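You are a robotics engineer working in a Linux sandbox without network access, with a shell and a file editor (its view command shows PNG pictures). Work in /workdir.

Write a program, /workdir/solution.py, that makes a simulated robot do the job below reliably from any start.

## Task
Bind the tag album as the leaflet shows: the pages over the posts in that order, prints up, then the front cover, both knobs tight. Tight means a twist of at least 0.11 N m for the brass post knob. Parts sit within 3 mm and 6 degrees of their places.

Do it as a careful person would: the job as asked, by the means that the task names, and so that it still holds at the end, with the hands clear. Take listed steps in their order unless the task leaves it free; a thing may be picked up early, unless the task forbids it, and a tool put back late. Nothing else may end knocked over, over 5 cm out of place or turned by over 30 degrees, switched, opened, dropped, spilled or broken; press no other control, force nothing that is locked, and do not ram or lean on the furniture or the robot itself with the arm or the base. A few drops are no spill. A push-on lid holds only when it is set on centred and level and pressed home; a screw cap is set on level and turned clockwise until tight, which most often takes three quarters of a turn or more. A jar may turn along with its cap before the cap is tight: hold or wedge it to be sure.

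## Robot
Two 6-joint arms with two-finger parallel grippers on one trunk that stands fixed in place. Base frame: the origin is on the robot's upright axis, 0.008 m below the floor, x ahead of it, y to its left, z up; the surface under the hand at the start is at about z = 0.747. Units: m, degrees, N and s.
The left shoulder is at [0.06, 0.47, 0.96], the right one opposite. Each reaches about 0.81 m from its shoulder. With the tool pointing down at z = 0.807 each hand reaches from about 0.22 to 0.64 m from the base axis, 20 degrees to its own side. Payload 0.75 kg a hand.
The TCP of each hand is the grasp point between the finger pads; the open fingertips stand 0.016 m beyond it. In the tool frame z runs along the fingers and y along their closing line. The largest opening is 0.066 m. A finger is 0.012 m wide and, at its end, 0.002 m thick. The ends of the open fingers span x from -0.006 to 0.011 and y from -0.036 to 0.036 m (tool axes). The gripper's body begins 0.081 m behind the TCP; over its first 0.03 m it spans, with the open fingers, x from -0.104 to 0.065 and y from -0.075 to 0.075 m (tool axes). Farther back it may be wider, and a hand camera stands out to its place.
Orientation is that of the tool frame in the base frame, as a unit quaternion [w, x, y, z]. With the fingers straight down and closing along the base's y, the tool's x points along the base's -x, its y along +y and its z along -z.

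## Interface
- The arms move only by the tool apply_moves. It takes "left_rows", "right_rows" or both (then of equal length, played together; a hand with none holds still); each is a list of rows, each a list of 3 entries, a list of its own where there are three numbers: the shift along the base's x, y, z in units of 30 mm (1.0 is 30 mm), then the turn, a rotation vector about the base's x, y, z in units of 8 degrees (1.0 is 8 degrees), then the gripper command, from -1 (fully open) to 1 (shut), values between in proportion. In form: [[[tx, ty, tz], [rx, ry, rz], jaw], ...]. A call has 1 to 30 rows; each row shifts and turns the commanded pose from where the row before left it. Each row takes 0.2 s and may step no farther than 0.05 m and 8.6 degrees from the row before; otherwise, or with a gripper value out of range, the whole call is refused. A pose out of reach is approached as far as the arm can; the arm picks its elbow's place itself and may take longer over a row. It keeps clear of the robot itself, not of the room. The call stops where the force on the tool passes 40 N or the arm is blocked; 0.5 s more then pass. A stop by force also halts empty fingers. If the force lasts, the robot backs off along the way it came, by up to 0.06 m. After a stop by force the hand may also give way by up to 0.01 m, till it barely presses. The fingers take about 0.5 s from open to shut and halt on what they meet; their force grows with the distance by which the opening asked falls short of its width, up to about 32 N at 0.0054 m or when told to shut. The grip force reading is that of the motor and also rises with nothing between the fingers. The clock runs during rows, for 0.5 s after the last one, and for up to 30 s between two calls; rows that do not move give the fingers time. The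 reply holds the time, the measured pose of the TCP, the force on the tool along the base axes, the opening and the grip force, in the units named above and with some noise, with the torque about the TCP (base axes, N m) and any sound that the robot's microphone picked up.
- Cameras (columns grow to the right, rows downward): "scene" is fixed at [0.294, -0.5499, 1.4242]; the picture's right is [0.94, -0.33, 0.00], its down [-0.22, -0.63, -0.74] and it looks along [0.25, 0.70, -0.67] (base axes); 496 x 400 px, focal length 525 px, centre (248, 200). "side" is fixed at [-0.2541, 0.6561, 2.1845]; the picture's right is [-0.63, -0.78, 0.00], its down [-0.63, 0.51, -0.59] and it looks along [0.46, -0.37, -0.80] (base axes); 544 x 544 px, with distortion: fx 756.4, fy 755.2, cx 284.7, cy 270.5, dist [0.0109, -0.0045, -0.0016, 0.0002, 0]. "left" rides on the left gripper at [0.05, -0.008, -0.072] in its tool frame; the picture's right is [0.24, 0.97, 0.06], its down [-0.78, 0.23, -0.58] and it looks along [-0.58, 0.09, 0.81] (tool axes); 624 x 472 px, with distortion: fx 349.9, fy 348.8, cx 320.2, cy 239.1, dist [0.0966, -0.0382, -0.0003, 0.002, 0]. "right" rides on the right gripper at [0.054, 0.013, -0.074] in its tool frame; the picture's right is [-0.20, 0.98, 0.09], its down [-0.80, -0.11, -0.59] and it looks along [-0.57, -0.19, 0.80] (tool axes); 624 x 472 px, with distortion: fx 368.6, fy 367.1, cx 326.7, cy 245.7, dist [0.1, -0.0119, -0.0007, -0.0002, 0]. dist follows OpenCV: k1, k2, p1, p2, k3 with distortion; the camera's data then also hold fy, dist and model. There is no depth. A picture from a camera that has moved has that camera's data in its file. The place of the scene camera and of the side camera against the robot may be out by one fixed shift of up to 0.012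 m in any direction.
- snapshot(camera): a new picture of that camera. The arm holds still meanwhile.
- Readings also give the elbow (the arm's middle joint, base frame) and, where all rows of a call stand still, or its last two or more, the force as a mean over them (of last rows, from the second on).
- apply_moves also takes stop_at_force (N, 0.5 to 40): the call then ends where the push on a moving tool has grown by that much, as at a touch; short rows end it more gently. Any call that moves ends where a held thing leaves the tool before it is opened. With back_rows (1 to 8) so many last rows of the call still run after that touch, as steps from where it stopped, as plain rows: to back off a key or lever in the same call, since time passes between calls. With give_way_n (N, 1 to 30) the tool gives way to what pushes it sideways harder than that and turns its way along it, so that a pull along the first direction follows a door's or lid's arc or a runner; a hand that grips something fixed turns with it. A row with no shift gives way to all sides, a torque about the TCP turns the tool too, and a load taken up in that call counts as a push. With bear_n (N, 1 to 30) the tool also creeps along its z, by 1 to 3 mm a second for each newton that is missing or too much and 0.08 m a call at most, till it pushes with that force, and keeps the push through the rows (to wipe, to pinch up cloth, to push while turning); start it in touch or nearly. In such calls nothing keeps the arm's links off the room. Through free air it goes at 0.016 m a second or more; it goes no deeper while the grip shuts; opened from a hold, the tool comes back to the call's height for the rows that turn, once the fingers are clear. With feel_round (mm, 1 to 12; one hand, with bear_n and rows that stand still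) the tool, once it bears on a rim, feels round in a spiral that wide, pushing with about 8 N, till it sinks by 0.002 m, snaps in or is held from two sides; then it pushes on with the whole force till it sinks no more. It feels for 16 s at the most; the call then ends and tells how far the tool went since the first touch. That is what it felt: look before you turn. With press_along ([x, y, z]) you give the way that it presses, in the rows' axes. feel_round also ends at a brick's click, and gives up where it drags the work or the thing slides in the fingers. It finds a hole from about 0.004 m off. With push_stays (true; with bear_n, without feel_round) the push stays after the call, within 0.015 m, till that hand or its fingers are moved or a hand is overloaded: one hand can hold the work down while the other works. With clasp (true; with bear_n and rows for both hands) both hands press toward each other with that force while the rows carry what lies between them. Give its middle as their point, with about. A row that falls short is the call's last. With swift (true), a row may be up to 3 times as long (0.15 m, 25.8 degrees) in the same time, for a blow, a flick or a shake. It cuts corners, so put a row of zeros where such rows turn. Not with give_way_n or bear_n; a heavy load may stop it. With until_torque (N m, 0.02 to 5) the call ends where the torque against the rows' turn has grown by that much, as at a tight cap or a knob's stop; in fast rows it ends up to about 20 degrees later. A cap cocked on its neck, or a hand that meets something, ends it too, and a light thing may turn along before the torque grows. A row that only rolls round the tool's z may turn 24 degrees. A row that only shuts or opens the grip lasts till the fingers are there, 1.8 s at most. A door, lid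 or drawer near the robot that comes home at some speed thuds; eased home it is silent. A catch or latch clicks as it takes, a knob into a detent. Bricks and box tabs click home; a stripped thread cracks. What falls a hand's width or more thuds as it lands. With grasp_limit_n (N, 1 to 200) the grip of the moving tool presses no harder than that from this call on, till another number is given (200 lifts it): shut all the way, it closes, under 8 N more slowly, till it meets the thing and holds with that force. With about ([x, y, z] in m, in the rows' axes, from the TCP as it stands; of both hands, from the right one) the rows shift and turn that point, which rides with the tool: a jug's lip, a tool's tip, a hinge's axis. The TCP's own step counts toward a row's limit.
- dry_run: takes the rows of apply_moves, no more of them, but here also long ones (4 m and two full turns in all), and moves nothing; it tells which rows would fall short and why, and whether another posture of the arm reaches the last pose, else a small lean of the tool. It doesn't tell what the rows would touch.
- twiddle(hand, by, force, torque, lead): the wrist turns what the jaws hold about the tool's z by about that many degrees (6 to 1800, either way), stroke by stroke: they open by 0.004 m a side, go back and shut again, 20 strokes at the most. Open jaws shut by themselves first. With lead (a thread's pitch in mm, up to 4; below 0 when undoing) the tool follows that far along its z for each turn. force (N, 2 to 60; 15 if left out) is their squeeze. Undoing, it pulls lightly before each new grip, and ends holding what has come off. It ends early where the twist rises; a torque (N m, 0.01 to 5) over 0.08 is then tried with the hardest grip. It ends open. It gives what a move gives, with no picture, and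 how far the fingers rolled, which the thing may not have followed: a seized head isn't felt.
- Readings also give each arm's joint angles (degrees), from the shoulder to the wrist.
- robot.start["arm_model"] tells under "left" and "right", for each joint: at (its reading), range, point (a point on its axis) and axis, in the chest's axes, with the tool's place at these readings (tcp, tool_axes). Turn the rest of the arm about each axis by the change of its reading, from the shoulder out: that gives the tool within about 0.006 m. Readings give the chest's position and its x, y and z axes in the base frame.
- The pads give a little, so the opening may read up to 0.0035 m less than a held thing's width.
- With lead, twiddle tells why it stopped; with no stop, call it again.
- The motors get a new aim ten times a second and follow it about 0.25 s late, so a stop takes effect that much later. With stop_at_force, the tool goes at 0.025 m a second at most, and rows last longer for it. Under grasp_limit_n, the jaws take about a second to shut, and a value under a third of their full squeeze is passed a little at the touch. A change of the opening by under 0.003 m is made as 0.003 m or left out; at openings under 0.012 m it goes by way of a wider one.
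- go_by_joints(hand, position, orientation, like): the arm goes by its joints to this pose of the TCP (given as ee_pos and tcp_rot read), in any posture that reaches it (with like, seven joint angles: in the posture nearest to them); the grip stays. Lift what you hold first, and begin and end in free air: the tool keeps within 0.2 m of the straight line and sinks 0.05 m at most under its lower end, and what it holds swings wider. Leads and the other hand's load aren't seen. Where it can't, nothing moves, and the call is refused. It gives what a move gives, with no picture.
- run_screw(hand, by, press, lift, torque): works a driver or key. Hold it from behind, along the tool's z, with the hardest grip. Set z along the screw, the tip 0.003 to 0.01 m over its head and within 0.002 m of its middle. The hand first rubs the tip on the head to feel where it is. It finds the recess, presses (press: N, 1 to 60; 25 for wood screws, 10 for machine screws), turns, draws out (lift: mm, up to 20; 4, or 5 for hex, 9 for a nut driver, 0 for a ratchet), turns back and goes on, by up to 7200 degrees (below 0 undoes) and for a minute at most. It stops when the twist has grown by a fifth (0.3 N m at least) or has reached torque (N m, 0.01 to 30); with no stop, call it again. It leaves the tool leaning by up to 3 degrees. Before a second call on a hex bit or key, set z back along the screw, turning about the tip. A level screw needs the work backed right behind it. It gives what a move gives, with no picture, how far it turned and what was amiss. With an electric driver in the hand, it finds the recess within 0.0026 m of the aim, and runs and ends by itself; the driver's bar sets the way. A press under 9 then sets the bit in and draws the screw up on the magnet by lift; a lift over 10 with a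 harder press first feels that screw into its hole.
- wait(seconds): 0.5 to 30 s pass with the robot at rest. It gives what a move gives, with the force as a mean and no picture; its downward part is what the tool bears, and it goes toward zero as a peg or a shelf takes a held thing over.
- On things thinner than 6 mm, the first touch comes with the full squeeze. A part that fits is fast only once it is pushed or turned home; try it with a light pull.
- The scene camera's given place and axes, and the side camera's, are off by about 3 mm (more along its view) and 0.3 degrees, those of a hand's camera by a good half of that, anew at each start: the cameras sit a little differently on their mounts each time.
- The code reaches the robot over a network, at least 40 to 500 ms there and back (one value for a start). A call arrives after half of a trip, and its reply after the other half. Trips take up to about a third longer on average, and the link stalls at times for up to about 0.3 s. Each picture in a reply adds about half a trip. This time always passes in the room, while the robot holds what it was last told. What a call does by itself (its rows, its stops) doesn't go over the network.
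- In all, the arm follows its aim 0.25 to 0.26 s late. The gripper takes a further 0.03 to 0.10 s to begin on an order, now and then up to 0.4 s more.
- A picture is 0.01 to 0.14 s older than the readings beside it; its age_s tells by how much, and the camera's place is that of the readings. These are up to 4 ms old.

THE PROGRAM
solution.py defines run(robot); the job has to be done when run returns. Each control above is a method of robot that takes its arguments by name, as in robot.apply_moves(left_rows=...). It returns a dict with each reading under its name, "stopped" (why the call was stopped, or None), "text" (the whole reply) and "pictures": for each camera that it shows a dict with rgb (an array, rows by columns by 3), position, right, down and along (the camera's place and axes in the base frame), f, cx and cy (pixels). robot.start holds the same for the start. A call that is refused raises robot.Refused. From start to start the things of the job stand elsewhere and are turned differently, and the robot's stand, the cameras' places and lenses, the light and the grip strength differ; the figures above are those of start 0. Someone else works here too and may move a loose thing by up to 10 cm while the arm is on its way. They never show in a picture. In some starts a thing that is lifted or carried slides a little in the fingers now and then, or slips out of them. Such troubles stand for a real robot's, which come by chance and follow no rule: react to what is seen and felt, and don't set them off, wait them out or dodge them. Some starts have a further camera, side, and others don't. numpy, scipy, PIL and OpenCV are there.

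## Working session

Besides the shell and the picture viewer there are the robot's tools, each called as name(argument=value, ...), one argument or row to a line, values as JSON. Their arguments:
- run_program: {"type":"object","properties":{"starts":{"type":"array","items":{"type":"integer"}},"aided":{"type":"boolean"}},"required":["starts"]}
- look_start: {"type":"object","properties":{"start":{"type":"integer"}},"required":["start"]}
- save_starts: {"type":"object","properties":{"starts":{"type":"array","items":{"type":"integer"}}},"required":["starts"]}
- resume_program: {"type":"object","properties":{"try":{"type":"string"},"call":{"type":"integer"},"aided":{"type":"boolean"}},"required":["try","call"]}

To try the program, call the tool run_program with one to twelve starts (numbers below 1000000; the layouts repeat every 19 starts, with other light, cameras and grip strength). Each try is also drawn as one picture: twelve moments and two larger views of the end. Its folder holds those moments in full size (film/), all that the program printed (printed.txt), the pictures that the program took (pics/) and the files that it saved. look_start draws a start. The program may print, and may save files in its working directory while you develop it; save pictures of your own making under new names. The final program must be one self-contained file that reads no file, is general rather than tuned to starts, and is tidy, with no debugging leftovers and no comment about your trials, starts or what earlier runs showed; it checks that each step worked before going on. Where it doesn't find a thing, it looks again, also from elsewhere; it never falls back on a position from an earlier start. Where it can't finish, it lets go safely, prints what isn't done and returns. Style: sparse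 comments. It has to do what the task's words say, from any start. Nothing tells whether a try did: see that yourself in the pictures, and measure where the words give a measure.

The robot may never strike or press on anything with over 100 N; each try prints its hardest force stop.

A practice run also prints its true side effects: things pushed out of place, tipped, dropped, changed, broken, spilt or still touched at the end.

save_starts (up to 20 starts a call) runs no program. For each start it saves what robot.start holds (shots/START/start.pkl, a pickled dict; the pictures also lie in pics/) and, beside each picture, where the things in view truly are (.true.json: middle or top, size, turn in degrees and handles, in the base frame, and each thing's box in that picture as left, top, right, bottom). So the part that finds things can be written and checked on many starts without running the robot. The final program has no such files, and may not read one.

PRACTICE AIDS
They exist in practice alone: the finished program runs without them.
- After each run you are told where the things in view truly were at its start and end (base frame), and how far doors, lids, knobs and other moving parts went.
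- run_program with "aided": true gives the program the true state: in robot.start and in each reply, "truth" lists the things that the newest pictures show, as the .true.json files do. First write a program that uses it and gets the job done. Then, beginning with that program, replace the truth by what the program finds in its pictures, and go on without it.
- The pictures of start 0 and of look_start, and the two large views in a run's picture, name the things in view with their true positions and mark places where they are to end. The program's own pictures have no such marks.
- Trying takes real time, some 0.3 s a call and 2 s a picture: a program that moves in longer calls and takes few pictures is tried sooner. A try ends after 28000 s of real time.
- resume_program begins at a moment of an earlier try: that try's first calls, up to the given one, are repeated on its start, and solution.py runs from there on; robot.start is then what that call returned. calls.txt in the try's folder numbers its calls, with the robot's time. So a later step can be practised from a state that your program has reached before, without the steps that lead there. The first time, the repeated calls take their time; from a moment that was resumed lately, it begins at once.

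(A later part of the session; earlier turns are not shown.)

```bash
cd /workdir && cat src/g_job.py
```

```text
# ---------------------------------------------------------------- the job

FOR_PAGES, FOR_KNOBS = (0.31, 0.0), (0.29, 0.0)
WIND = 150 * DEG
TIGHT = 0.145
TRIES = 12


class Job(Hands):
    def __init__(self, robot):
        super().__init__(robot)
        self.binder = None

    def attempt(self, step, *args):
        """Does a step, and after any trouble frees the hands and begins it anew."""
        trouble = None
        for _ in range(TRIES):
            try:
                if trouble:
                    self.free_hands()
                return step(*args)
            except Trouble as error:
                trouble = error
        raise trouble

    def free_hands(self):
        self.binder = None
        for arm in sorted(self.arms, key=lambda arm: arm.bracing):
            part = arm.load
            if part and arm.width > 8 * MM:
                for T in self.free_places(arm, part):
                    if arm.load and arm.can(T @ inv(arm.held)):
                        self.put(arm, T)
                if arm.load:
                    self.touch_down(arm, self.table)
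            if arm.load:
                self.let_go(arm)
                part.T, part.lost = flat(np.r_[part.T[:2, 3], self.table + 10 * MM], yaw_of(part.T)), True
            elif arm.bracing:
                self.unbrace(arm)
            elif arm.opening < NARROW:
                arm.grip(NARROW)
            self.rise(arm)

    def over_album(self, arm):
        hands = [tips_at(self.album.T[:3, 3], yaw_of(self.album.T) + side * 90 * DEG) for side in (-1, 1)]
        return arm.within_reach(min(hands, key=lambda T: abs(heading(T))))

    def see_album(self, arm):
        arm.opening = OPEN
        view = self.inspect(arm, self.album, self.over_album(arm))
        self.level_album(arm)
        return view

    def level_album(self, arm):
        """Takes the album's height as the median of what this arm has seen."""
        arm.levels.append(self.album.T[2, 3])
        self.album.T[2, 3], self.binder = np.median(arm.levels), arm
        if self.better_places():
            raise Trouble('the album has moved')

    def better_places(self):
        """Where the album should go, if it isn't there: lengthwise for the pages, crosswise for the knobs."""
        if self.front in self.stack:
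            T = flat((*FOR_KNOBS, self.table + BACK.thick * self.scale), 0)
            return [T] if strays(T, self.album.T, slack(25, 25, 20, 20)) else []
        return self.lying(self.album, [FOR_PAGES]) if norm(self.album.T[:2, 3] - FOR_PAGES) > 0.03 else []

    def bring_album(self):
        self.find(self.album)
        places = self.better_places()
        if places:
            other = self.in_the_way(self.album, places[0])
            if other:
                self.carry(other, self.free_places)
            self.arms[0].levels, self.arms[1].levels = [], []
            self.carry(self.album, lambda arm, part: places)

    def fetch(self, part, seats):
        """Takes a part so that it can be set down in one of these poses on the album."""
        def goals(arm):
            return [[raised(self.album.T @ seat, dz) for dz in (self.height() - 0.04, 0.015)] for seat in seats]

        self.find(part)
        if not self.choose(part, goals):
            self.carry(part, self.free_places)
        plan = self.choose(part, goals)
        if plan is None:
            raise Trouble(f'{part.name} cannot be brought to the album')
        arm, grasp, _ = plan
        if arm is not self.binder:
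            self.see_album(arm)
        self.take(arm, part, grasp)
        return arm

    def see_posts(self, arm, seat, which):
        """Measures the posts from close by, past the part in the hand."""
        rims = {k: self.post_points([k], POST_H * self.scale) + ring(8) * 4 * MM for k in which}
        views, unseen = [], which
        for span, k in itertools.product((0.05, 0.09), which):
            if k not in unseen:
                continue
            over = raised(self.album.T @ seat, 13 * MM) @ inv(arm.held)
            T = next(self.vantages(arm, over, rims[k], span, 250 * span), None)
            if T is None:
                raise Trouble(f'{arm.load.name} has turned in the hand')
            if norm(arm.at()[:2, 3] - over[:2, 3]) > 0.1:
                self.travel(arm, self.aloft(arm, T))
            arm.go(T, speed=0.5)
            view = arm.look()
            if self.in_hand(arm, view):
                self.blot_load(arm, view)
                views.append(view)
                posts = BrassFit(views, self.posts(which), self.album.T, slack(3, 0.4, 0.1, 1.5), (14, 8, 5, 3, 3))
                unseen = [k for k, hits in zip(which, posts.hits) if hits < 12 or posts.share < 0.4
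                          or not any(v.shows(v.pix(apply(inv(v.T), rims[k]))).all() for v in views)]
        if unseen == which:
            raise Trouble('the posts are not where they were')
        self.album.T = levelled(posts.T)

    def offer(self, arm, seat, which):
        """Brings the held part's holes over the tips of these posts; gives the holes' middle and the tips' height."""
        self.see_posts(arm, seat, which)
        tip = (HOLES[which].mean(0) + Z * POST_H) * self.scale
        entry, point = self.album.T @ seat @ inv(arm.held), apply(arm.held @ inv(seat), tip)
        z = apply(self.album.T, tip)[2]
        self.lower(arm, entry, point, 1.2 * MM, 10 * MM)
        arm.swing(point, z + 4 * MM)
        arm.aim(entry, point, 0.6 * MM)
        return point, z

    def thread(self, arm, part, seat):
        """Slides a held part over the posts and down to the stack."""
        for _ in range(3):
            point, z = self.offer(arm, seat, BOTH)
            if arm.swing(point, z - 6.5 * MM, True) > z - 4.5 * MM:
                arm.swing(point, z - 7.5 * MM, True, 1.5 * MM)
            seen = self.in_hand(arm, arm.look())
            if seen and apply(part.T, (HOLES - Z * part.shape.thick) * self.scale)[:, 2].max() < z - 3 * MM:
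                break
            arm.swing(point, z + 13 * MM)
        else:
            raise Trouble(f'{part.name} does not go over the posts')
        goal = raised(self.album.T, self.height() + part.shape.thick * self.scale) @ inv(arm.held)
        floor = self.album.T[2, 3] + self.height() + 6 * MM * abs(goal[2, 0])
        arm.go(raised(goal, max(floor - apply(goal, TIPS)[2], 0) + 3 * MM), speed=0.15, touching=True)
        self.let_go(arm)

    def bind(self, part):
        """Lays a page or the front cover on the stack."""
        self.find(part)
        if not self.on_posts(part):
            self.bring_album()
            seat = shift(z=(POST_H + part.shape.thick) * self.scale)
            self.thread(self.fetch(part, [seat]), part, seat)
        arm = min(self.arms, key=lambda arm: norm(arm.tips() - part.T[:3, 3]))
        self.stack.append(part)
        try:
            part.T = raised(self.album.T, self.height())
            self.inspect(arm, part, self.over_album(arm))
            if not self.on_posts(part):
                raise Trouble(f'{part.name} is not on the posts')
            if part.T[2, 3] > self.album.T[2, 3] + self.height() + 2.5 * MM or tilt_of(part.T) > 4 * DEG:
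                spine = apply(part.T, HOLES.mean(0) * 0.6)
                self.stroke(spine, np.r_[spine[:2], self.album.T[2, 3] + self.height()], heading(self.over_album(arm)))
                raise Trouble(f'{part.name} sticks on the posts')
        except Trouble:
            self.stack.pop()
            raise
        arm.levels.append(part.T[2, 3] - self.height())
        self.album.T = flat(np.r_[part.T[:2, 3], np.median(arm.levels)], yaw_of(part.T))

    def wound_back(self, arm, T):
        """This hand pose, rolled back as far as the wrist allows."""
        return arm.at(np.r_[arm.solve(T)[:5], -WIND * arm.spin])

    def holds(self, arm):
        """Pulls lightly on the knob in the hand, and sees whether the cover comes along."""
        before = arm.look()
        arm.swing(TIPS, arm.tips()[2] + 6 * MM, True)
        after = arm.look()
        edges = np.vstack([FRONT.P + FRONT.N * d * MM for d in (-2, -1, 1, 2)])
        edges = apply(raised(self.album.T, self.height()), edges * self.scale)
        old, new = (view.pix(apply(inv(view.T), edges)) for view in (before, after))
        seen = before.shows(old) & after.shows(new)
        along, behind = (norm(tint(before.sample(old)) - tint(after.sample(uv)))[seen].sum() for uv in (old, new))
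        return along < behind

    def start_thread(self, arm, point, z):
        """Turns the knob on the post's tip till it sinks into the thread."""
        held = arm.held
        for n in range(3):
            if n:
                arm.roll(-WIND - arm.winding())
            if arm.swing(point, z - 6 * MM, True) > z - 2.5 * MM:
                arm.swing(point, z - 5 * MM, True, (1.2 + 0.5 * n) * MM)
            arm.press(3)
            arm.roll(WIND - arm.winding())
            if apply(arm.at(), point)[2] < z - 2.8 * MM:
                self.in_hand(arm, arm.look())
                if not strays(held, arm.held, slack(0.7, 0.7, 5, 5)):
                    return True
                break
        return self.holds(arm)

    def cap(self, k):
        """Sets a knob on a post."""
        top = (HOLES[k] + Z * (POST_H + KNOB.thick)) * self.scale
        arm = self.fetch(self.knob, [flat(top, yaw * DEG) for yaw in (0, 90, -90)])
        held, hand = arm.held, self.wound_back(arm, tips_at(apply(self.album.T, top)))
        point, z = self.offer(arm, flat(top, yaw_of(inv(self.album.T) @ hand @ held)), [k])
        self.in_hand(arm, arm.look())
        if strays(held, arm.held, slack(1, 1, 5, 5)):
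            raise Trouble('the knob has slid in the hand')
        if not self.start_thread(arm, point, z):
            raise Trouble('the knob does not go on its post')
        arm.swing(point, z - 5 * MM, True)
        arm.press(0)
        self.let_go(arm)
        self.knob = Part(KNOB, None, self.knob.name)

    def brace(self, arm, k):
        """Holds the album on the table by the end far from post k, leaning out of the other hand's way."""
        end = -np.sign(HOLES[k, 1])
        grasp = tips_at([0, end * 37 * MM * self.scale, 0], end * 90 * DEG, -43 * DEG)
        self.seize(arm, self.album, grasp)
        arm.bracing = True
        if abs(arm.width - 2 * BACK.half[0] * self.scale) > 5 * MM:
            raise Trouble('the album is not in the hand')

    def unbrace(self, arm):
        self.withdraw(arm.other)
        arm.grip(OPEN)
        arm.bracing = False
        arm.go(arm.at() @ shift(z=-0.05), speed=0.3)

    def reach_knob(self, arm, k):
        """Brings the open fingers over a knob that is on its post; gives the point where their tips belong."""
        def hand():
            return tips_at(self.post_points([k], self.height() + 6 * MM)[0], -arm.sign * 90 * DEG)

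        arm.opening = OPEN
        self.travel(arm, self.aloft(arm, hand()))
        if not self.spot(self.album, arm.look()):
            raise Trouble('the album is not where it was')
        self.level_album(arm)
        arm.opening = NARROW
        self.lower(arm, hand(), TIPS, 1.5 * MM, 16 * MM)
        return apply(hand(), TIPS)

    def grip_knob(self, arm, centre):
        """Winds the wrist back and takes a new grip, centred and clear of the cover."""
        arm.roll(-WIND - arm.winding())
            miss = centre - arm.tips()
            if norm(miss / [1, 1, 1.5]) < (1.1 + 0.2 * n) * MM:
                break
            if n == 6:
                raise Trouble('the fingers do not get round a knob')
            self.lower(arm, self.wound_back(arm, tips_at(centre)), TIPS, 0.6 * MM, 15 * MM)
            arm.swing(TIPS, centre[2] + 5 * MM)
            arm.swing(TIPS, centre[2], True)
        arm.grip(0, HARDEST)
        if abs(arm.width - 2 * KNOB.half[0] * self.scale) > 3 * MM:
            raise Trouble('the knob is not on its post')

    def turn_knob(self, arm, centre):
        """Makes one stroke, in small steps once the knob is seated; gives the twist and the centre that the hand circled."""
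        twists, poses, best = [], [], 0
        while arm.winding() < WIND - 5 * DEG and len(twists) < 8 and best < TIGHT:
            arm.roll(5 * DEG if twists else min(22 * DEG, WIND - arm.winding()))
            twists.append(arm.torque - np.median(arm.idle_torques))
            best = max(best, sum(twists[-3:]) / 3)
            if max(twists[-3:]) < 0.07:
                arm.idle_torques.append(arm.torque)
                twists, poses = [], poses + [arm.at()]
        arm.roll(-1 * DEG)
        arm.grip(NARROW)
        if len(poses) > 7:
            rows = np.vstack([np.c_[np.eye(2), T[:2, :2]] for T in poses])
            circle = np.linalg.lstsq(rows, np.ravel([apply(T, TIPS)[:2] for T in poses]), rcond=None)[0]
            centre = np.r_[circle[:2], centre[2]]
        return best, centre

    def fasten(self, k):
        """Runs a knob down its post and tightens it, while the other hand keeps the album from turning along."""
        self.bring_album()
        arm = self.nearest_arms(shift(*self.post_points([k], 0)[0]))[0]
        view = self.see_album(arm.other)
        if brass_share(view, self.post_points([k], self.height() + 16 * MM) + KNOB.body * self.scale) < 0.28:
            self.cap(k)
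            self.see_album(arm.other)
        self.brace(arm.other, k)
        centre = self.reach_knob(arm, k)
        for _ in range(14):
            self.grip_knob(arm, centre)
            twist, centre = self.turn_knob(arm, centre)
            if twist >= TIGHT:
                return self.unbrace(arm.other)
        raise Trouble('a knob does not get tight')

    def withdraw(self, arm):
        self.rise(arm)
        self.dismiss(arm)
        arm.play()

    def park(self):
        for arm in self.arms:
            self.withdraw(arm)

    def steps(self):
        yield 'finding the parts', self.survey
        yield 'reading the leaflet', self.read_leaflet
        for part in [*self.pages, self.front]:
            yield f'laying {part.name}', self.bind, part
        for k, name in enumerate(('first', 'second')):
            yield f'screwing the {name} knob on', self.fasten, k
        yield 'checking the first knob', self.fasten, 0
        yield 'clearing the hands', self.park


def run(robot):
    job = Job(robot)
    for name, *step in job.steps():
        try:
            job.attempt(*step)
        except (Trouble, robot.Refused) as trouble:
            print(f'Not done: {name} and all that follows it, since {trouble}.')
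            try:
                job.attempt(job.free_hands)
                job.attempt(job.park)
            except (Trouble, robot.Refused):
                print('Not done: clearing the hands.')
            return
    print('The album is bound.')
```

```bash
cd /workdir && cat src/e_bench.py src/f_hands.py
```

```text
# ---------------------------------------------------------------- moving about and finding things

RACK, CLEAR = 19 * MM, 72 * MM
BOTH = [0, 1]


def strays(A, B, limits):
    return bool(np.any(np.abs(step_to(A, B)) > limits))


class Bench:
    """The arms, and what they have seen of the things on the table."""

    def __init__(self, robot):
        self.arms = left, right = [Arm(robot, 'left'), Arm(robot, 'right')]
        left.other, right.other = right, left
        self.scene = Scene(self.arms)
        self.table = 0.75
        self.album, self.knob = Part(BACK, None, 'the back cover'), Part(KNOB, None, 'a knob')
        self.pages, self.front, self.stack = [], None, []

    @property
    def scale(self):
        return self.scene.scale

    def height(self):
        """Height of the stack's top face over the back cover's."""
        return max(sum(part.shape.thick + INK for part in self.stack) - INK, 0) * self.scale

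    def posts(self, which=BOTH):
        return [post_bodies(self.height() / self.scale)[k] * self.scale for k in which]

    def post_points(self, which, *heights):
        return np.vstack([apply(self.album.T, HOLES[which] * self.scale + Z * z) for z in heights])

    def others(self, part):
        things = [self.album, self.knob, self.front, *self.pages]
        return [p for p in things if p is not part and not p.lost and p not in self.stack]

    def nearest_arms(self, T):
        return sorted(self.arms, key=lambda arm: norm(arm.shoulder - T[:3, 3]))

    def clear(self, arm):
        """The height at which the fingertips travel; the filled album is only just lifted."""
        return self.table + (14 * MM if arm.load is self.album and self.stack else CLEAR)

    def aloft(self, arm, T):
        return arm.within_reach(raised(T, max(self.clear(arm) - apply(T, TIPS)[2], 0)))

    def rise(self, arm, speed=0.4):
        if arm.tips()[2] < self.clear(arm) - 8 * MM:
            arm.go(self.aloft(arm, arm.at()), speed=speed)

    def dismiss(self, arm):
        """Queues the arm's way out of the middle."""
        if not (arm.queue or arm.bracing) and arm.at()[1, 3] * arm.sign < 0.27:
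            here = self.aloft(arm, arm.at())
            arm.plan(arm.route(here, hand_pose([0.36, arm.sign * 0.33, self.table + 0.16])))

    def travel(self, arm, T):
        """Goes to a high pose by way of the clear height, with the other arm out of the way."""
        if arm.queue:
            arm.play()
        self.dismiss(arm.other)
        way = np.linspace(arm.at()[:2, 3], T[:2, 3], 8)
        if arm.other.queue and norm(way - arm.other.at()[:2, 3]).min() < 0.26:
            arm.other.play()
        self.rise(arm)
        arm.go(T, speed=0.7 if arm.load else 1.0)

    def facing(self, arm, target, height, yaw=0.0, lean=0.0):
        """A hand pose whose camera has the target in the free part of its picture."""
        T = hand_pose(np.r_[target[:2], self.table + height], yaw, lean)
        eye = T @ arm.eye()
        ray = eye[:3, :3] @ [0, -0.25, 1]
        hit = eye[:3, 3] + ray * (target[2] - eye[2, 3]) / ray[2]
        return arm.within_reach(shift(*(target - hit)) @ T)

    def blot_load(self, arm, view):
        if arm.load:
            view.blot(view.hidden, apply(inv(arm.eye()) @ arm.held, arm.load.shape.body * self.scale), 2)

    def vantages(self, arm, T, points, span=0.14, margin=30):
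        """Poses near T, turned like it, from which the points show beside the fingers and what they hold."""
        view = arm.lens
        view.hidden[:] = 0
        arm.blot_fingers(view, arm.width if arm.load else arm.opening)
        self.blot_load(arm, view)
        free = cv2.distanceTransform(np.pad(1 - view.hidden[1:-1, 1:-1], 1), cv2.DIST_L2, 3)
        steps = np.linspace(-1, 1, 29)
        moves = np.array(list(itertools.product(steps, steps, (0, 0.15, 0.3)))) * span
        moves = moves[norm(apply(T, arm.wrist) + moves - arm.shoulder) < REACH]
        if not len(moves):
            return
        room = view.sample(view.pix(apply(inv(T @ arm.eye()), points - moves[:, None])), free)
        room = np.minimum(room / margin, 1)
        score = room.mean(1) + room.min(1) / 2 - 0.28 * norm(moves * [1, 1, 2]) / span
        while len(moves):
            best = moves[np.argmax(score)]
            if arm.can(shift(*best) @ T):
                yield shift(*best) @ T
            apart = norm(moves - best) > 0.3 * span
            moves, score = moves[apart], score[apart]

    def search(self, found, near):
        """Looks over the table, nearest places first, till found(view) is true."""
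        places = [np.array([x, y, self.table]) for x in (0.31, 0.53) for y in (0.01, -0.2, 0.2, -0.4, 0.4)]
        places = [np.r_[near[:2], self.table]] + sorted(places, key=lambda p: norm(p[:2] - near[:2]))
        for height, yaw in ((0.17, 0), (0.13, 70)):
            for place in places:
                arm = self.arms[int(place[1] < 0)]
                T = self.facing(arm, place, height, -arm.sign * yaw * DEG)
                T[0, 3] = max(T[0, 3], 0.27)
                if arm.can(arm.within_reach(T)):
                    arm.opening = OPEN
                    self.travel(arm, arm.within_reach(T))
                    if found(arm.look()):
                        return True
        return False

    # ------------------------------------------------------------ the first look round

    def note(self, view):
        """Adds a picture to the calibration; tells whether all printed parts are known by now."""
        self.scene.note(view.arm, view, find_prints(view))
        parts = sorted(self.scene.parts, key=lambda p: -len(p.tints))
        if parts:
            self.table = np.median([p.T[2, 3] for p in parts]) - RACK
        parts = [p for p in parts if abs(p.T[2, 3] - self.table - RACK) < 30 * MM]
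        self.front = next((p for p in parts if p.shape is FRONT), None)
        self.pages = []
        for part in parts:
            if part.shape is PAGE and all(norm(p.T[:3, 3] - part.T[:3, 3]) > 0.04 for p in self.pages):
                self.pages.append(part)
        while len(self.pages) > len(HUES):
            self.pages.remove(min(itertools.combinations(self.pages, 2), key=lambda two: two[0].unlike(two[1].tint))[1])
        misses = np.abs(wrap(np.array([hue(p.tint) for p in self.pages])[:, None] - np.array(list(HUES.values())) * DEG))
        pairs = linear_sum_assignment(misses ** 2)
        for i, k in zip(*pairs):
            self.pages[i].name = f'the {list(HUES)[k]} page'
        return self.front is not None and np.sum(misses[pairs] < 35 * DEG) == len(HUES)

    def survey(self):
        """Finds the parts and calibrates both arms on them."""
        rounds = ((0.23, 0, 0), (0.13, 0, 28), (0.11, 0, -18), (0.1, -75, 0), (0.1, 0, 0), (0.1, 80, 0), (0.1, 160, 0))
        for height, yaw, lean in rounds:
            for arm in self.arms:
                mine = [p.T[:3, 3] for p in self.scene.parts if p.T[1, 3] * arm.sign > 0]
                focus = np.mean(mine, 0) if mine else np.array([0.5, 0.2 * arm.sign, self.table])
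                focus[:2] = min(focus[0], 0.52), arm.sign * max(arm.sign * focus[1], 0.18)
                arm.plan(arm.route(self.facing(arm, focus, height, -arm.sign * yaw * DEG, lean * DEG)))
            self.arms[0].play()
            for arm in self.arms:
                self.note(arm.look())
        for arm in self.arms:
            arm.mask_margin = 5
            for y, height, yaw in ((0.04, 0.17, 0), (0.02, 0.12, 45)):
                self.travel(arm, hand_pose([0.42, arm.sign * y, self.table + height], -arm.sign * yaw * DEG))
                view = arm.look()
                complete = self.note(view)
                self.spot(self.album, view)
        if not (complete or self.search(self.note, arm.tips())):
            raise Trouble('some pages or the front cover are nowhere to be seen')
        self.front.name = 'the front cover'

    def read_leaflet(self):
        """Sorts the pages as two pictures of the leaflet behind the parts show them."""
        self.find(self.album)
        orders = []
        for aside, (x, height) in itertools.product((0, 0.1, -0.1, 0.05, -0.05, 0.2, -0.2), ((0.34, 0.32), (0.42, 0.25))):
            middle = np.array([0.82, self.album.T[1, 3] + aside, self.table + 0.155])
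            arm = self.arms[int(middle[1] < 0)]
            place, angles = [x, arm.sign * max(abs(middle[1]), 0.1), self.table + height], np.array([0, 45 * DEG])
            for _ in range(3):
                eye = hand_pose(place, *angles) @ arm.eye()
                for sign, ray in ((1, unit(middle - eye[:3, 3])), (-1, unit(eye[:3, :3] @ [0, -0.38, 1]))):
                    angles += sign * np.array([np.arctan2(ray[1], ray[0]), np.arcsin(ray[2])])
            self.travel(arm, hand_pose(place, *angles))
            order = page_order(arm.look(), middle, np.array([hue(p.tint) for p in self.pages]))
            if order and order in orders:
                self.pages = [self.pages[k] for k in order]
                return
            orders.append(order)
        raise Trouble('the leaflet cannot be read')

    # ------------------------------------------------------------ keeping track of things

    def is_of(self, part, T, view, fit):
        """Whether a fit shows this part, which is expected at T, rather than another."""
        if not fit.good or fit.shape is not part.shape:
            return False
        if part.shape is FRONT or fit.tint is None:
            return True
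        places = {p: self.album.T if p in self.stack else p.T for p in self.pages if p not in self.stack[:-2]} | {part: T}
        here = self.scene.placed(view, fit)[:2, 3]
        return part is min(places, key=lambda p: p.unlike(fit.tint) + 0.2 * (norm(places[p][:2, 3] - here) > 0.03))

    def track(self, view, part, T):
        """The best fit of a printed part, near this pose or anywhere else in the picture."""
        guess = self.scene.seen(view, T)
        posts = POST_H - self.height() / self.scale if part in self.stack else 0
        fits = [Fit(view, part.shape, guess, reaches, posts) for reaches in ((6, 4, 3, 2.5), (24, 14, 8, 5, 3, 2.5))]
        if not any(f.share > 0.85 and self.is_of(part, T, view, f) for f in fits):
            fits += find_prints(view, 70 * DEG)
        return max((f for f in fits if self.is_of(part, T, view, f)), key=lambda f: f.share, default=None)

    def spot_print(self, view, part, T):
        fit = self.track(view, part, T)
        T = fit and self.scene.placed(view, fit)
        return self.scene.resting(view, fit) if fit and tilt_of(T) < 3 * DEG else T

    def album_guesses(self, view):
        yield levelled(self.album.T)
        s, eye = self.scale, view.T[:3, 3]
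        z = self.table + BACK.thick * s
        spots = [eye + ray * (z + POST_H * s / 2 - eye[2]) / ray[2] for ray, _ in brass_spots(view) if ray[2] < -0.3]
        for a, b in itertools.permutations(spots, 2):
            if abs(norm(a - b) - norm(HOLES[0] - HOLES[1]) * s) < 9 * MM:
                yield flat(np.r_[(a + b)[:2] / 2, z], np.arctan2(b[0] - a[0], a[1] - b[1])) @ shift(-HOLES[0, 0] * s)

    def spot_album(self, view):
        if self.stack:
            T = self.spot_print(view, self.stack[-1], raised(self.album.T, self.height()))
            return None if T is None else raised(levelled(T), -self.height())
        for guess in itertools.islice(self.album_guesses(view), 40):
            posts = BrassFit([view], self.posts(), guess, slack(10, 0.3, 0.1, 10))
            if posts.good:
                if Fit(view, BACK, self.scene.seen(view, posts.T), (8, 5, 3, 2.5), POST_H, slack(3, 3, 0.5, 3)).good:
                    return levelled(posts.T)
        return None

    def knobs_in(self, view):
        """Middles of the knobs in a picture, at the distances that their sizes suggest."""
        s, eye, body = self.scale, view.T[:3, 3], (KNOB.body + Z * KNOB.thick / 2) * self.scale
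        for ray, size in brass_spots(view):
            depths = (self.table + np.array([55, 7]) * MM - eye[2]) / min(ray[2], -0.01)
            depth = 17 * MM * s / size ** 0.5
            if ray[2] < -0.3 and 0.7 * depths[0] < depth < 1.5 * depths[1]:
                fit = BrassFit([view], [body], shift(*eye + ray * np.clip(depth, *depths)), slack(20, 20, 0.1, 0.1))
                if fit.good and fit.hits[0] >= 24 and brass_share(view, apply(fit.T, body)) > 0.6:
                    yield fit.T[:3, 3]

    def in_album(self, p):
        return np.all(np.abs(apply(inv(self.album.T), p)[:2]) < (BACK.half + [0, TAB]) * self.scale)

    def spot_knob(self, view):
        """The nearest loose knob; its height comes from crossing this line of sight with earlier ones."""
        knob, eye = self.knob, view.T[:3, 3]
        loose = [p for p in self.knobs_in(view) if -12 * MM < p[2] - self.table < 30 * MM and not self.in_album(p)]
        middle = min(loose, key=lambda p: norm(p - knob.T[:3, 3]), default=None)
        if middle is None:
            return None
        ray = unit(middle - eye)
        sight = [(middle, np.eye(3) - 0.995 * np.outer(ray, ray))]
        for knob.sights in (knob.sights[-4:] + sight, sight):
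            crossing = np.linalg.solve(sum(W for _, W in knob.sights), sum(W @ p for p, W in knob.sights))
            if all(norm(W @ (p - crossing)) < 2 * MM and norm(p - crossing) < 25 * MM for p, W in knob.sights):
                break
        return raised(shift(*eye + ray * (crossing[2] - eye[2]) / ray[2]), KNOB.thick * self.scale / 2)

    def spot_posts(self, view, T):
        """Takes the album to be under a flat part if the posts show in that part's holes."""
        length = POST_H - (T[2, 3] - self.album.T[2, 3]) / self.scale
        bodies = [body * self.scale for body in post_bodies(0, length)]
        posts = BrassFit([view], bodies, levelled(T), slack(1, 2, 0.1, 1.5), (7, 4, 3))
        if length > 4 * MM and posts.hits.min() > 13 and all(brass_share(view, apply(posts.T, P)) > 0.08 for P in bodies):
            self.album.T, self.album.lost = flat(np.r_[T[:2, 3], self.album.T[2, 3]], yaw_of(T)), False

    def on_posts(self, part):
        """Whether a part lies where the posts must pass through its holes."""
        gap = step_to(self.album.T, levelled(part.T))
        return norm(gap[:2]) < 6 * MM and abs(gap[5]) < 6 * DEG and 1.5 * MM < gap[2] < (POST_H + MM) * self.scale

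    def spot(self, part, view):
        """Updates a part's pose from a picture; tells whether it shows there."""
        if part is self.album:
            T = self.spot_album(view)
        else:
            T = self.spot_knob(view) if part is self.knob else self.spot_print(view, part, part.T)
        if T is not None:
            part.T, part.lost = T, False
            if part.shape in (PAGE, FRONT):
                self.spot_posts(view, T)
        return T is not None

    def find(self, part):
        if part.lost and not self.search(lambda view: self.spot(part, view), part.T[:3, 3]):
            raise Trouble(f'{part.name} is nowhere to be seen')

    def inspect(self, arm, part, hand):
        """Looks at a part from near this hand pose, and again from elsewhere if it doesn't show."""
        top = raised(part.T, self.height() * (part is self.album))
        corners = apply(top, outline(*np.outer(part.shape.half * self.scale, [-1, 1]).ravel(), 1)[0])
        for T in itertools.islice(self.vantages(arm, self.aloft(arm, hand), corners), 3):
            self.travel(arm, T)
            view = arm.look()
            if self.spot(part, view):
                return view
        part.lost = True
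        raise Trouble(f'{part.name} is not where it was')


# ---------------------------------------------------------------- taking and putting down

FIRM, HARDEST = 16, 200
NARROW = 36 * MM


def squared(held, axis):
    """A part's pose in the tool's frame once the jaws have centred it and closed along this axis of it."""
    R = np.zeros((3, 3))
    R[:, axis], R[:, 2] = Y * np.sign(held[1, axis]), unit(held[:3, 2] * [1, 0, 1])
    R[:, 1 - axis] = np.cross(R[:, 2], R[:, axis]) * (-1) ** axis
    return pose(R, held[:3, 3] * [1, 0, 1])


def tips_at(p, yaw=0.0, lean=0.0):
    return hand_pose(p, yaw, lean) @ shift(z=-TIP)


class Hands(Bench):
    def grasps(self, part, any_way=False):
        """Hand poses in a part's frame, the easiest first. Flat parts are taken by their long edges."""
        depth = part.shape.thick * self.scale
        if part is self.knob:
            for lean, yaw in itertools.product(range(0, 47 if any_way else 1, 3), sorted(range(-165, 181, 15), key=abs)):
                yield tips_at(Z * (3.5 * MM + 0.05 * MM * lean - depth), yaw * DEG, lean * DEG)
            return
        offsets, skews = ((0, 18, -18, 33), (0, -7, 7, -13, 13)) if any_way else ((0,), (0,))
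        options = itertools.product(range(0, 47 if any_way else 13, 2), offsets, skews, (-1, 1))
        for lean, offset, skew, side in sorted(options, key=lambda o: o[0] + 0.2 * abs(o[1]) + 0.3 * abs(o[2])):
            yield tips_at([0, -side * offset * MM, -depth], (90 * side + skew) * DEG, lean * DEG)

    def opening(self, part):
        return NARROW if part is self.knob else OPEN

    def has_room(self, part, hand):
        """Whether the open fingers keep clear of the other things."""
        half = self.opening(part) / 2
        fingers = TIPS + np.outer((-half, half), Y)
        if any(norm(apply(hand, fingers) - apply(snag, fingers[0])).min() < 9 * MM for snag in part.snags):
            return False
        ends = [(x, side * (half + y), TIP) for x in (-5 * MM, 5 * MM) for y in (-4 * MM, 2 * MM) for side in (-1, 1)]
        for other in self.others(part):
            P = apply(inv(other.T) @ hand, ends) / self.scale
            top = POST_H if other is self.album else -1.5 * MM
            if np.any(np.all(np.abs(P[:, :2]) < other.shape.half, 1) & (P[:, 2] < top)):
                return False
        return True

    def choose(self, part, goals, any_way=False):
        """The first grasp with which an arm reaches the part and all the poses of one of its goals."""
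        if tilt_of(part.T) < 22 * DEG:
            for grasp, arm in itertools.product(self.grasps(part, any_way), self.nearest_arms(part.T)):
                if arm.can(part.T @ grasp) and self.has_room(part, part.T @ grasp):
                    for goal in goals(arm):
                        if all(arm.can(T @ grasp) for T in goal):
                            return arm, grasp, goal
        return None

    def lower(self, arm, T, point, within, hover):
        """Brings a point of the tool to where a swing of the shoulder leads it to pose T."""
        arm.go(arm.above(T, point, hover), speed=0.5)
        arm.aim(T, point, within)

    def sink(self, arm, z, press=2 * MM):
        """Lowers the fingertips to this height; tells whether their lowest corner gets about there."""
        for more in (0, 2.5, 5):
            if arm.swing(TIPS, z - press - more * MM, True) < z + 1.4 * MM:
                break
        return arm.tips()[2] < z + 2.5 * MM + 5 * MM * abs(arm.at()[2, 0])

    def touch_down(self, arm, lowest):
        for z in np.linspace(arm.tips()[2], lowest, int(abs(arm.tips()[2] - lowest) / (16 * MM)) + 2)[1:]:
            if arm.swing(TIPS, z, True) > z + 8 * MM:
                break

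    def in_hand(self, arm, view):
        """Measures the held part's pose in the tool's frame."""
        part, T, up = arm.load, arm.at() @ arm.held, 0
        if arm.width < 1.4 * part.shape.half[0] * self.scale:
            raise Trouble(f'{part.name} is not in the hand')
        if part is self.knob:
            part.T = BrassFit([view], [KNOB.body * self.scale], T, slack(0.1, 0.1, 0.1, 0.1) + np.r_[X, 0, 0, 0] * 3 * MM).T
        else:
            if part is not self.album:
                fit = self.track(view, part, T)
            elif self.stack:
                up = self.height()
                fit = self.track(view, self.stack[-1], T @ shift(z=up))
            else:
                fit = Fit(view, BACK, self.scene.seen(view, T), posts=POST_H)
            if not (fit and fit.good):
                return False
            part.T = self.scene.placed(view, fit) @ shift(z=-up)
        arm.held = inv(arm.at()) @ part.T
        return True

    def seize(self, arm, part, grasp):
        planned, small = part.T, part is self.knob
        arm.opening = self.opening(part)
        if small:
            self.inspect(arm, part, tips_at(part.T[:3, 3], heading(grasp) - np.copysign(100 * DEG, heading(grasp) + arm.sign)))
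        self.inspect(arm, part, part.T @ grasp)
        if strays(planned, part.T, slack(10, 15, 5, 8)) or self.on_posts(part):
            raise Trouble(f'{part.name} has moved')
        arm.go(self.aloft(arm, part.T @ grasp))
        planned, pile = part.T, self.height() * (part is self.album)
        for _ in range(3):
            aimed = part.T
            self.lower(arm, raised(part.T @ grasp, pile), TIPS, *np.array((0.8, 18) if small else (1.2, 14)) * MM)
            if not self.spot(part, arm.look()) or strays(planned, part.T, slack(9, 6, 7, 8)):
                raise Trouble(f'{part.name} has moved')
            if not strays(aimed, part.T, slack(1.2 if small else 2.5, 4, 4, 4)):
                break
        z = apply(part.T @ grasp, TIPS)[2]
        if pile and self.sink(arm, z + pile):
            arm.go(raised(part.T @ grasp, 3 * MM), speed=0.15, touching=True)
        if arm.tips()[2] > z + 25 * MM or not self.sink(arm, z, 0 if small else 2 * MM):
            part.snags.append(part.T @ grasp)
            raise Trouble(f'the fingers do not get down beside {part.name}')
        arm.grip(0, HARDEST if small else FIRM)
        part.sights, part.snags = [], []

    def take(self, arm, part, grasp):
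        self.seize(arm, part, grasp)
        held, small = inv(arm.at()) @ part.T, part is self.knob
        arm.load, arm.held = part, squared(held @ flat((0, 0, 0), heading(grasp)), 1) if small else squared(held, 0)
        if small:
            self.in_hand(arm, arm.look())
        self.rise(arm, 0.3)

    def let_go(self, arm):
        part, arm.load = arm.load, None
        part.T = arm.at() @ arm.held
        arm.grip(self.opening(part))

    def put(self, arm, T):
        """Sets the held part down on the table."""
        part = arm.load
        self.travel(arm, self.aloft(arm, T @ inv(arm.held)))
        self.in_hand(arm, arm.look())
        goal = T @ inv(arm.held)
        touch = max(apply(goal, TIPS)[2], self.table + 6 * MM * abs(goal[2, 0]) - MM)
        arm.go(arm.above(goal, TIPS, (self.clear(arm) - self.table) / 2), speed=0.4)
        self.touch_down(arm, touch - 6 * MM)
        z = T[2, 3] + min(arm.tips()[2] - touch, 2 * MM)
        arm.press(0)
        self.let_go(arm)
        part.T = flat(np.r_[part.T[:2, 3], z], yaw_of(part.T) * (part is not self.knob))

    def lying(self, part, places):
        """Poses of a part that lies at these places, lengthwise from the robot, the smaller turn first."""
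        yaws = (0, 90, -90, 180) if part is self.knob else (90, -90)
        yaws = sorted(np.array(yaws) * DEG, key=lambda yaw: abs(wrap(yaw - yaw_of(part.T))))
        return [flat((x, y, self.table + part.shape.thick * self.scale), yaw) for x, y in places for yaw in yaws]

    def in_the_way(self, part, T):
        half = part.shape.half * self.scale + [16 * MM, 12 * MM]
        for other in self.others(part):
            rim = outline(*np.outer(other.shape.half * self.scale, [-1, 1]).ravel(), 5 * MM)[1]
            if np.any(np.all(np.abs(apply(inv(T) @ other.T, rim)[:, :2]) < half, 1)):
                return other
        return None

    def free_places(self, arm, part):
        places = [(0.28, arm.sign * y) for y in (0.15, 0.22, 0.29, 0.36)]
        return [T for T in self.lying(part, places) if not self.in_the_way(part, T)]

    def carry(self, part, places):
        """Moves a part to one of the poses that places(arm, part) gives."""
        plan = self.choose(part, lambda arm: [[T] for T in places(arm, part)], any_way=True)
        if plan is None:
            self.drag(part)
            raise Trouble(f'{part.name} cannot be taken where it lies')
        arm, grasp, (goal,) = plan
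        self.take(arm, part, grasp)
        self.put(arm, goal)

    def stroke(self, start, end, yaw):
        """Presses the fingertips on a point, and moves them from there to another."""
        for lean, arm in itertools.product(np.arange(0, 61, 10) * DEG, self.nearest_arms(shift(*start))):
            out = start - arm.shoulder
            way = np.arctan2(out[1], out[0]) if lean else yaw
            A, B = tips_at(start, way, lean), tips_at(end - Z * 4 * MM, way, lean)
            if arm.can(A) and arm.can(B):
                arm.opening = 14 * MM
                self.travel(arm, self.aloft(arm, A))
                self.lower(arm, A, TIPS, 2 * MM, 14 * MM)
                arm.swing(TIPS, start[2] - 4 * MM, True)
                arm.follow([arm.solve(shift(*p - end) @ B, arm.q) for p in np.linspace(start, end, 10)], touching=True)
                self.rise(arm)
                arm.opening = OPEN
                return
        raise Trouble('a part is out of reach')

    def drag(self, part):
        """Draws a leaning, far or hemmed-in part into the open."""
        start = part.T[:3, 3]
        nearest = min((other.T[:3, 3] for other in self.others(part)), key=lambda p: norm(p - start), default=start + X)
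        way = start - nearest if norm(start - nearest) < 0.11 else -start
        if tilt_of(part.T) > 15 * DEG:
            way = part.T[:3, 2]
        end = np.r_[start[:2] + unit(way[:2]) * 45 * MM, self.table + part.shape.thick * self.scale]
        part.T, part.lost, part.snags = flat(end, yaw_of(part.T)), True, []
        self.stroke(start, end, wrap(2 * np.arctan2(way[1], way[0])) / 2)
```

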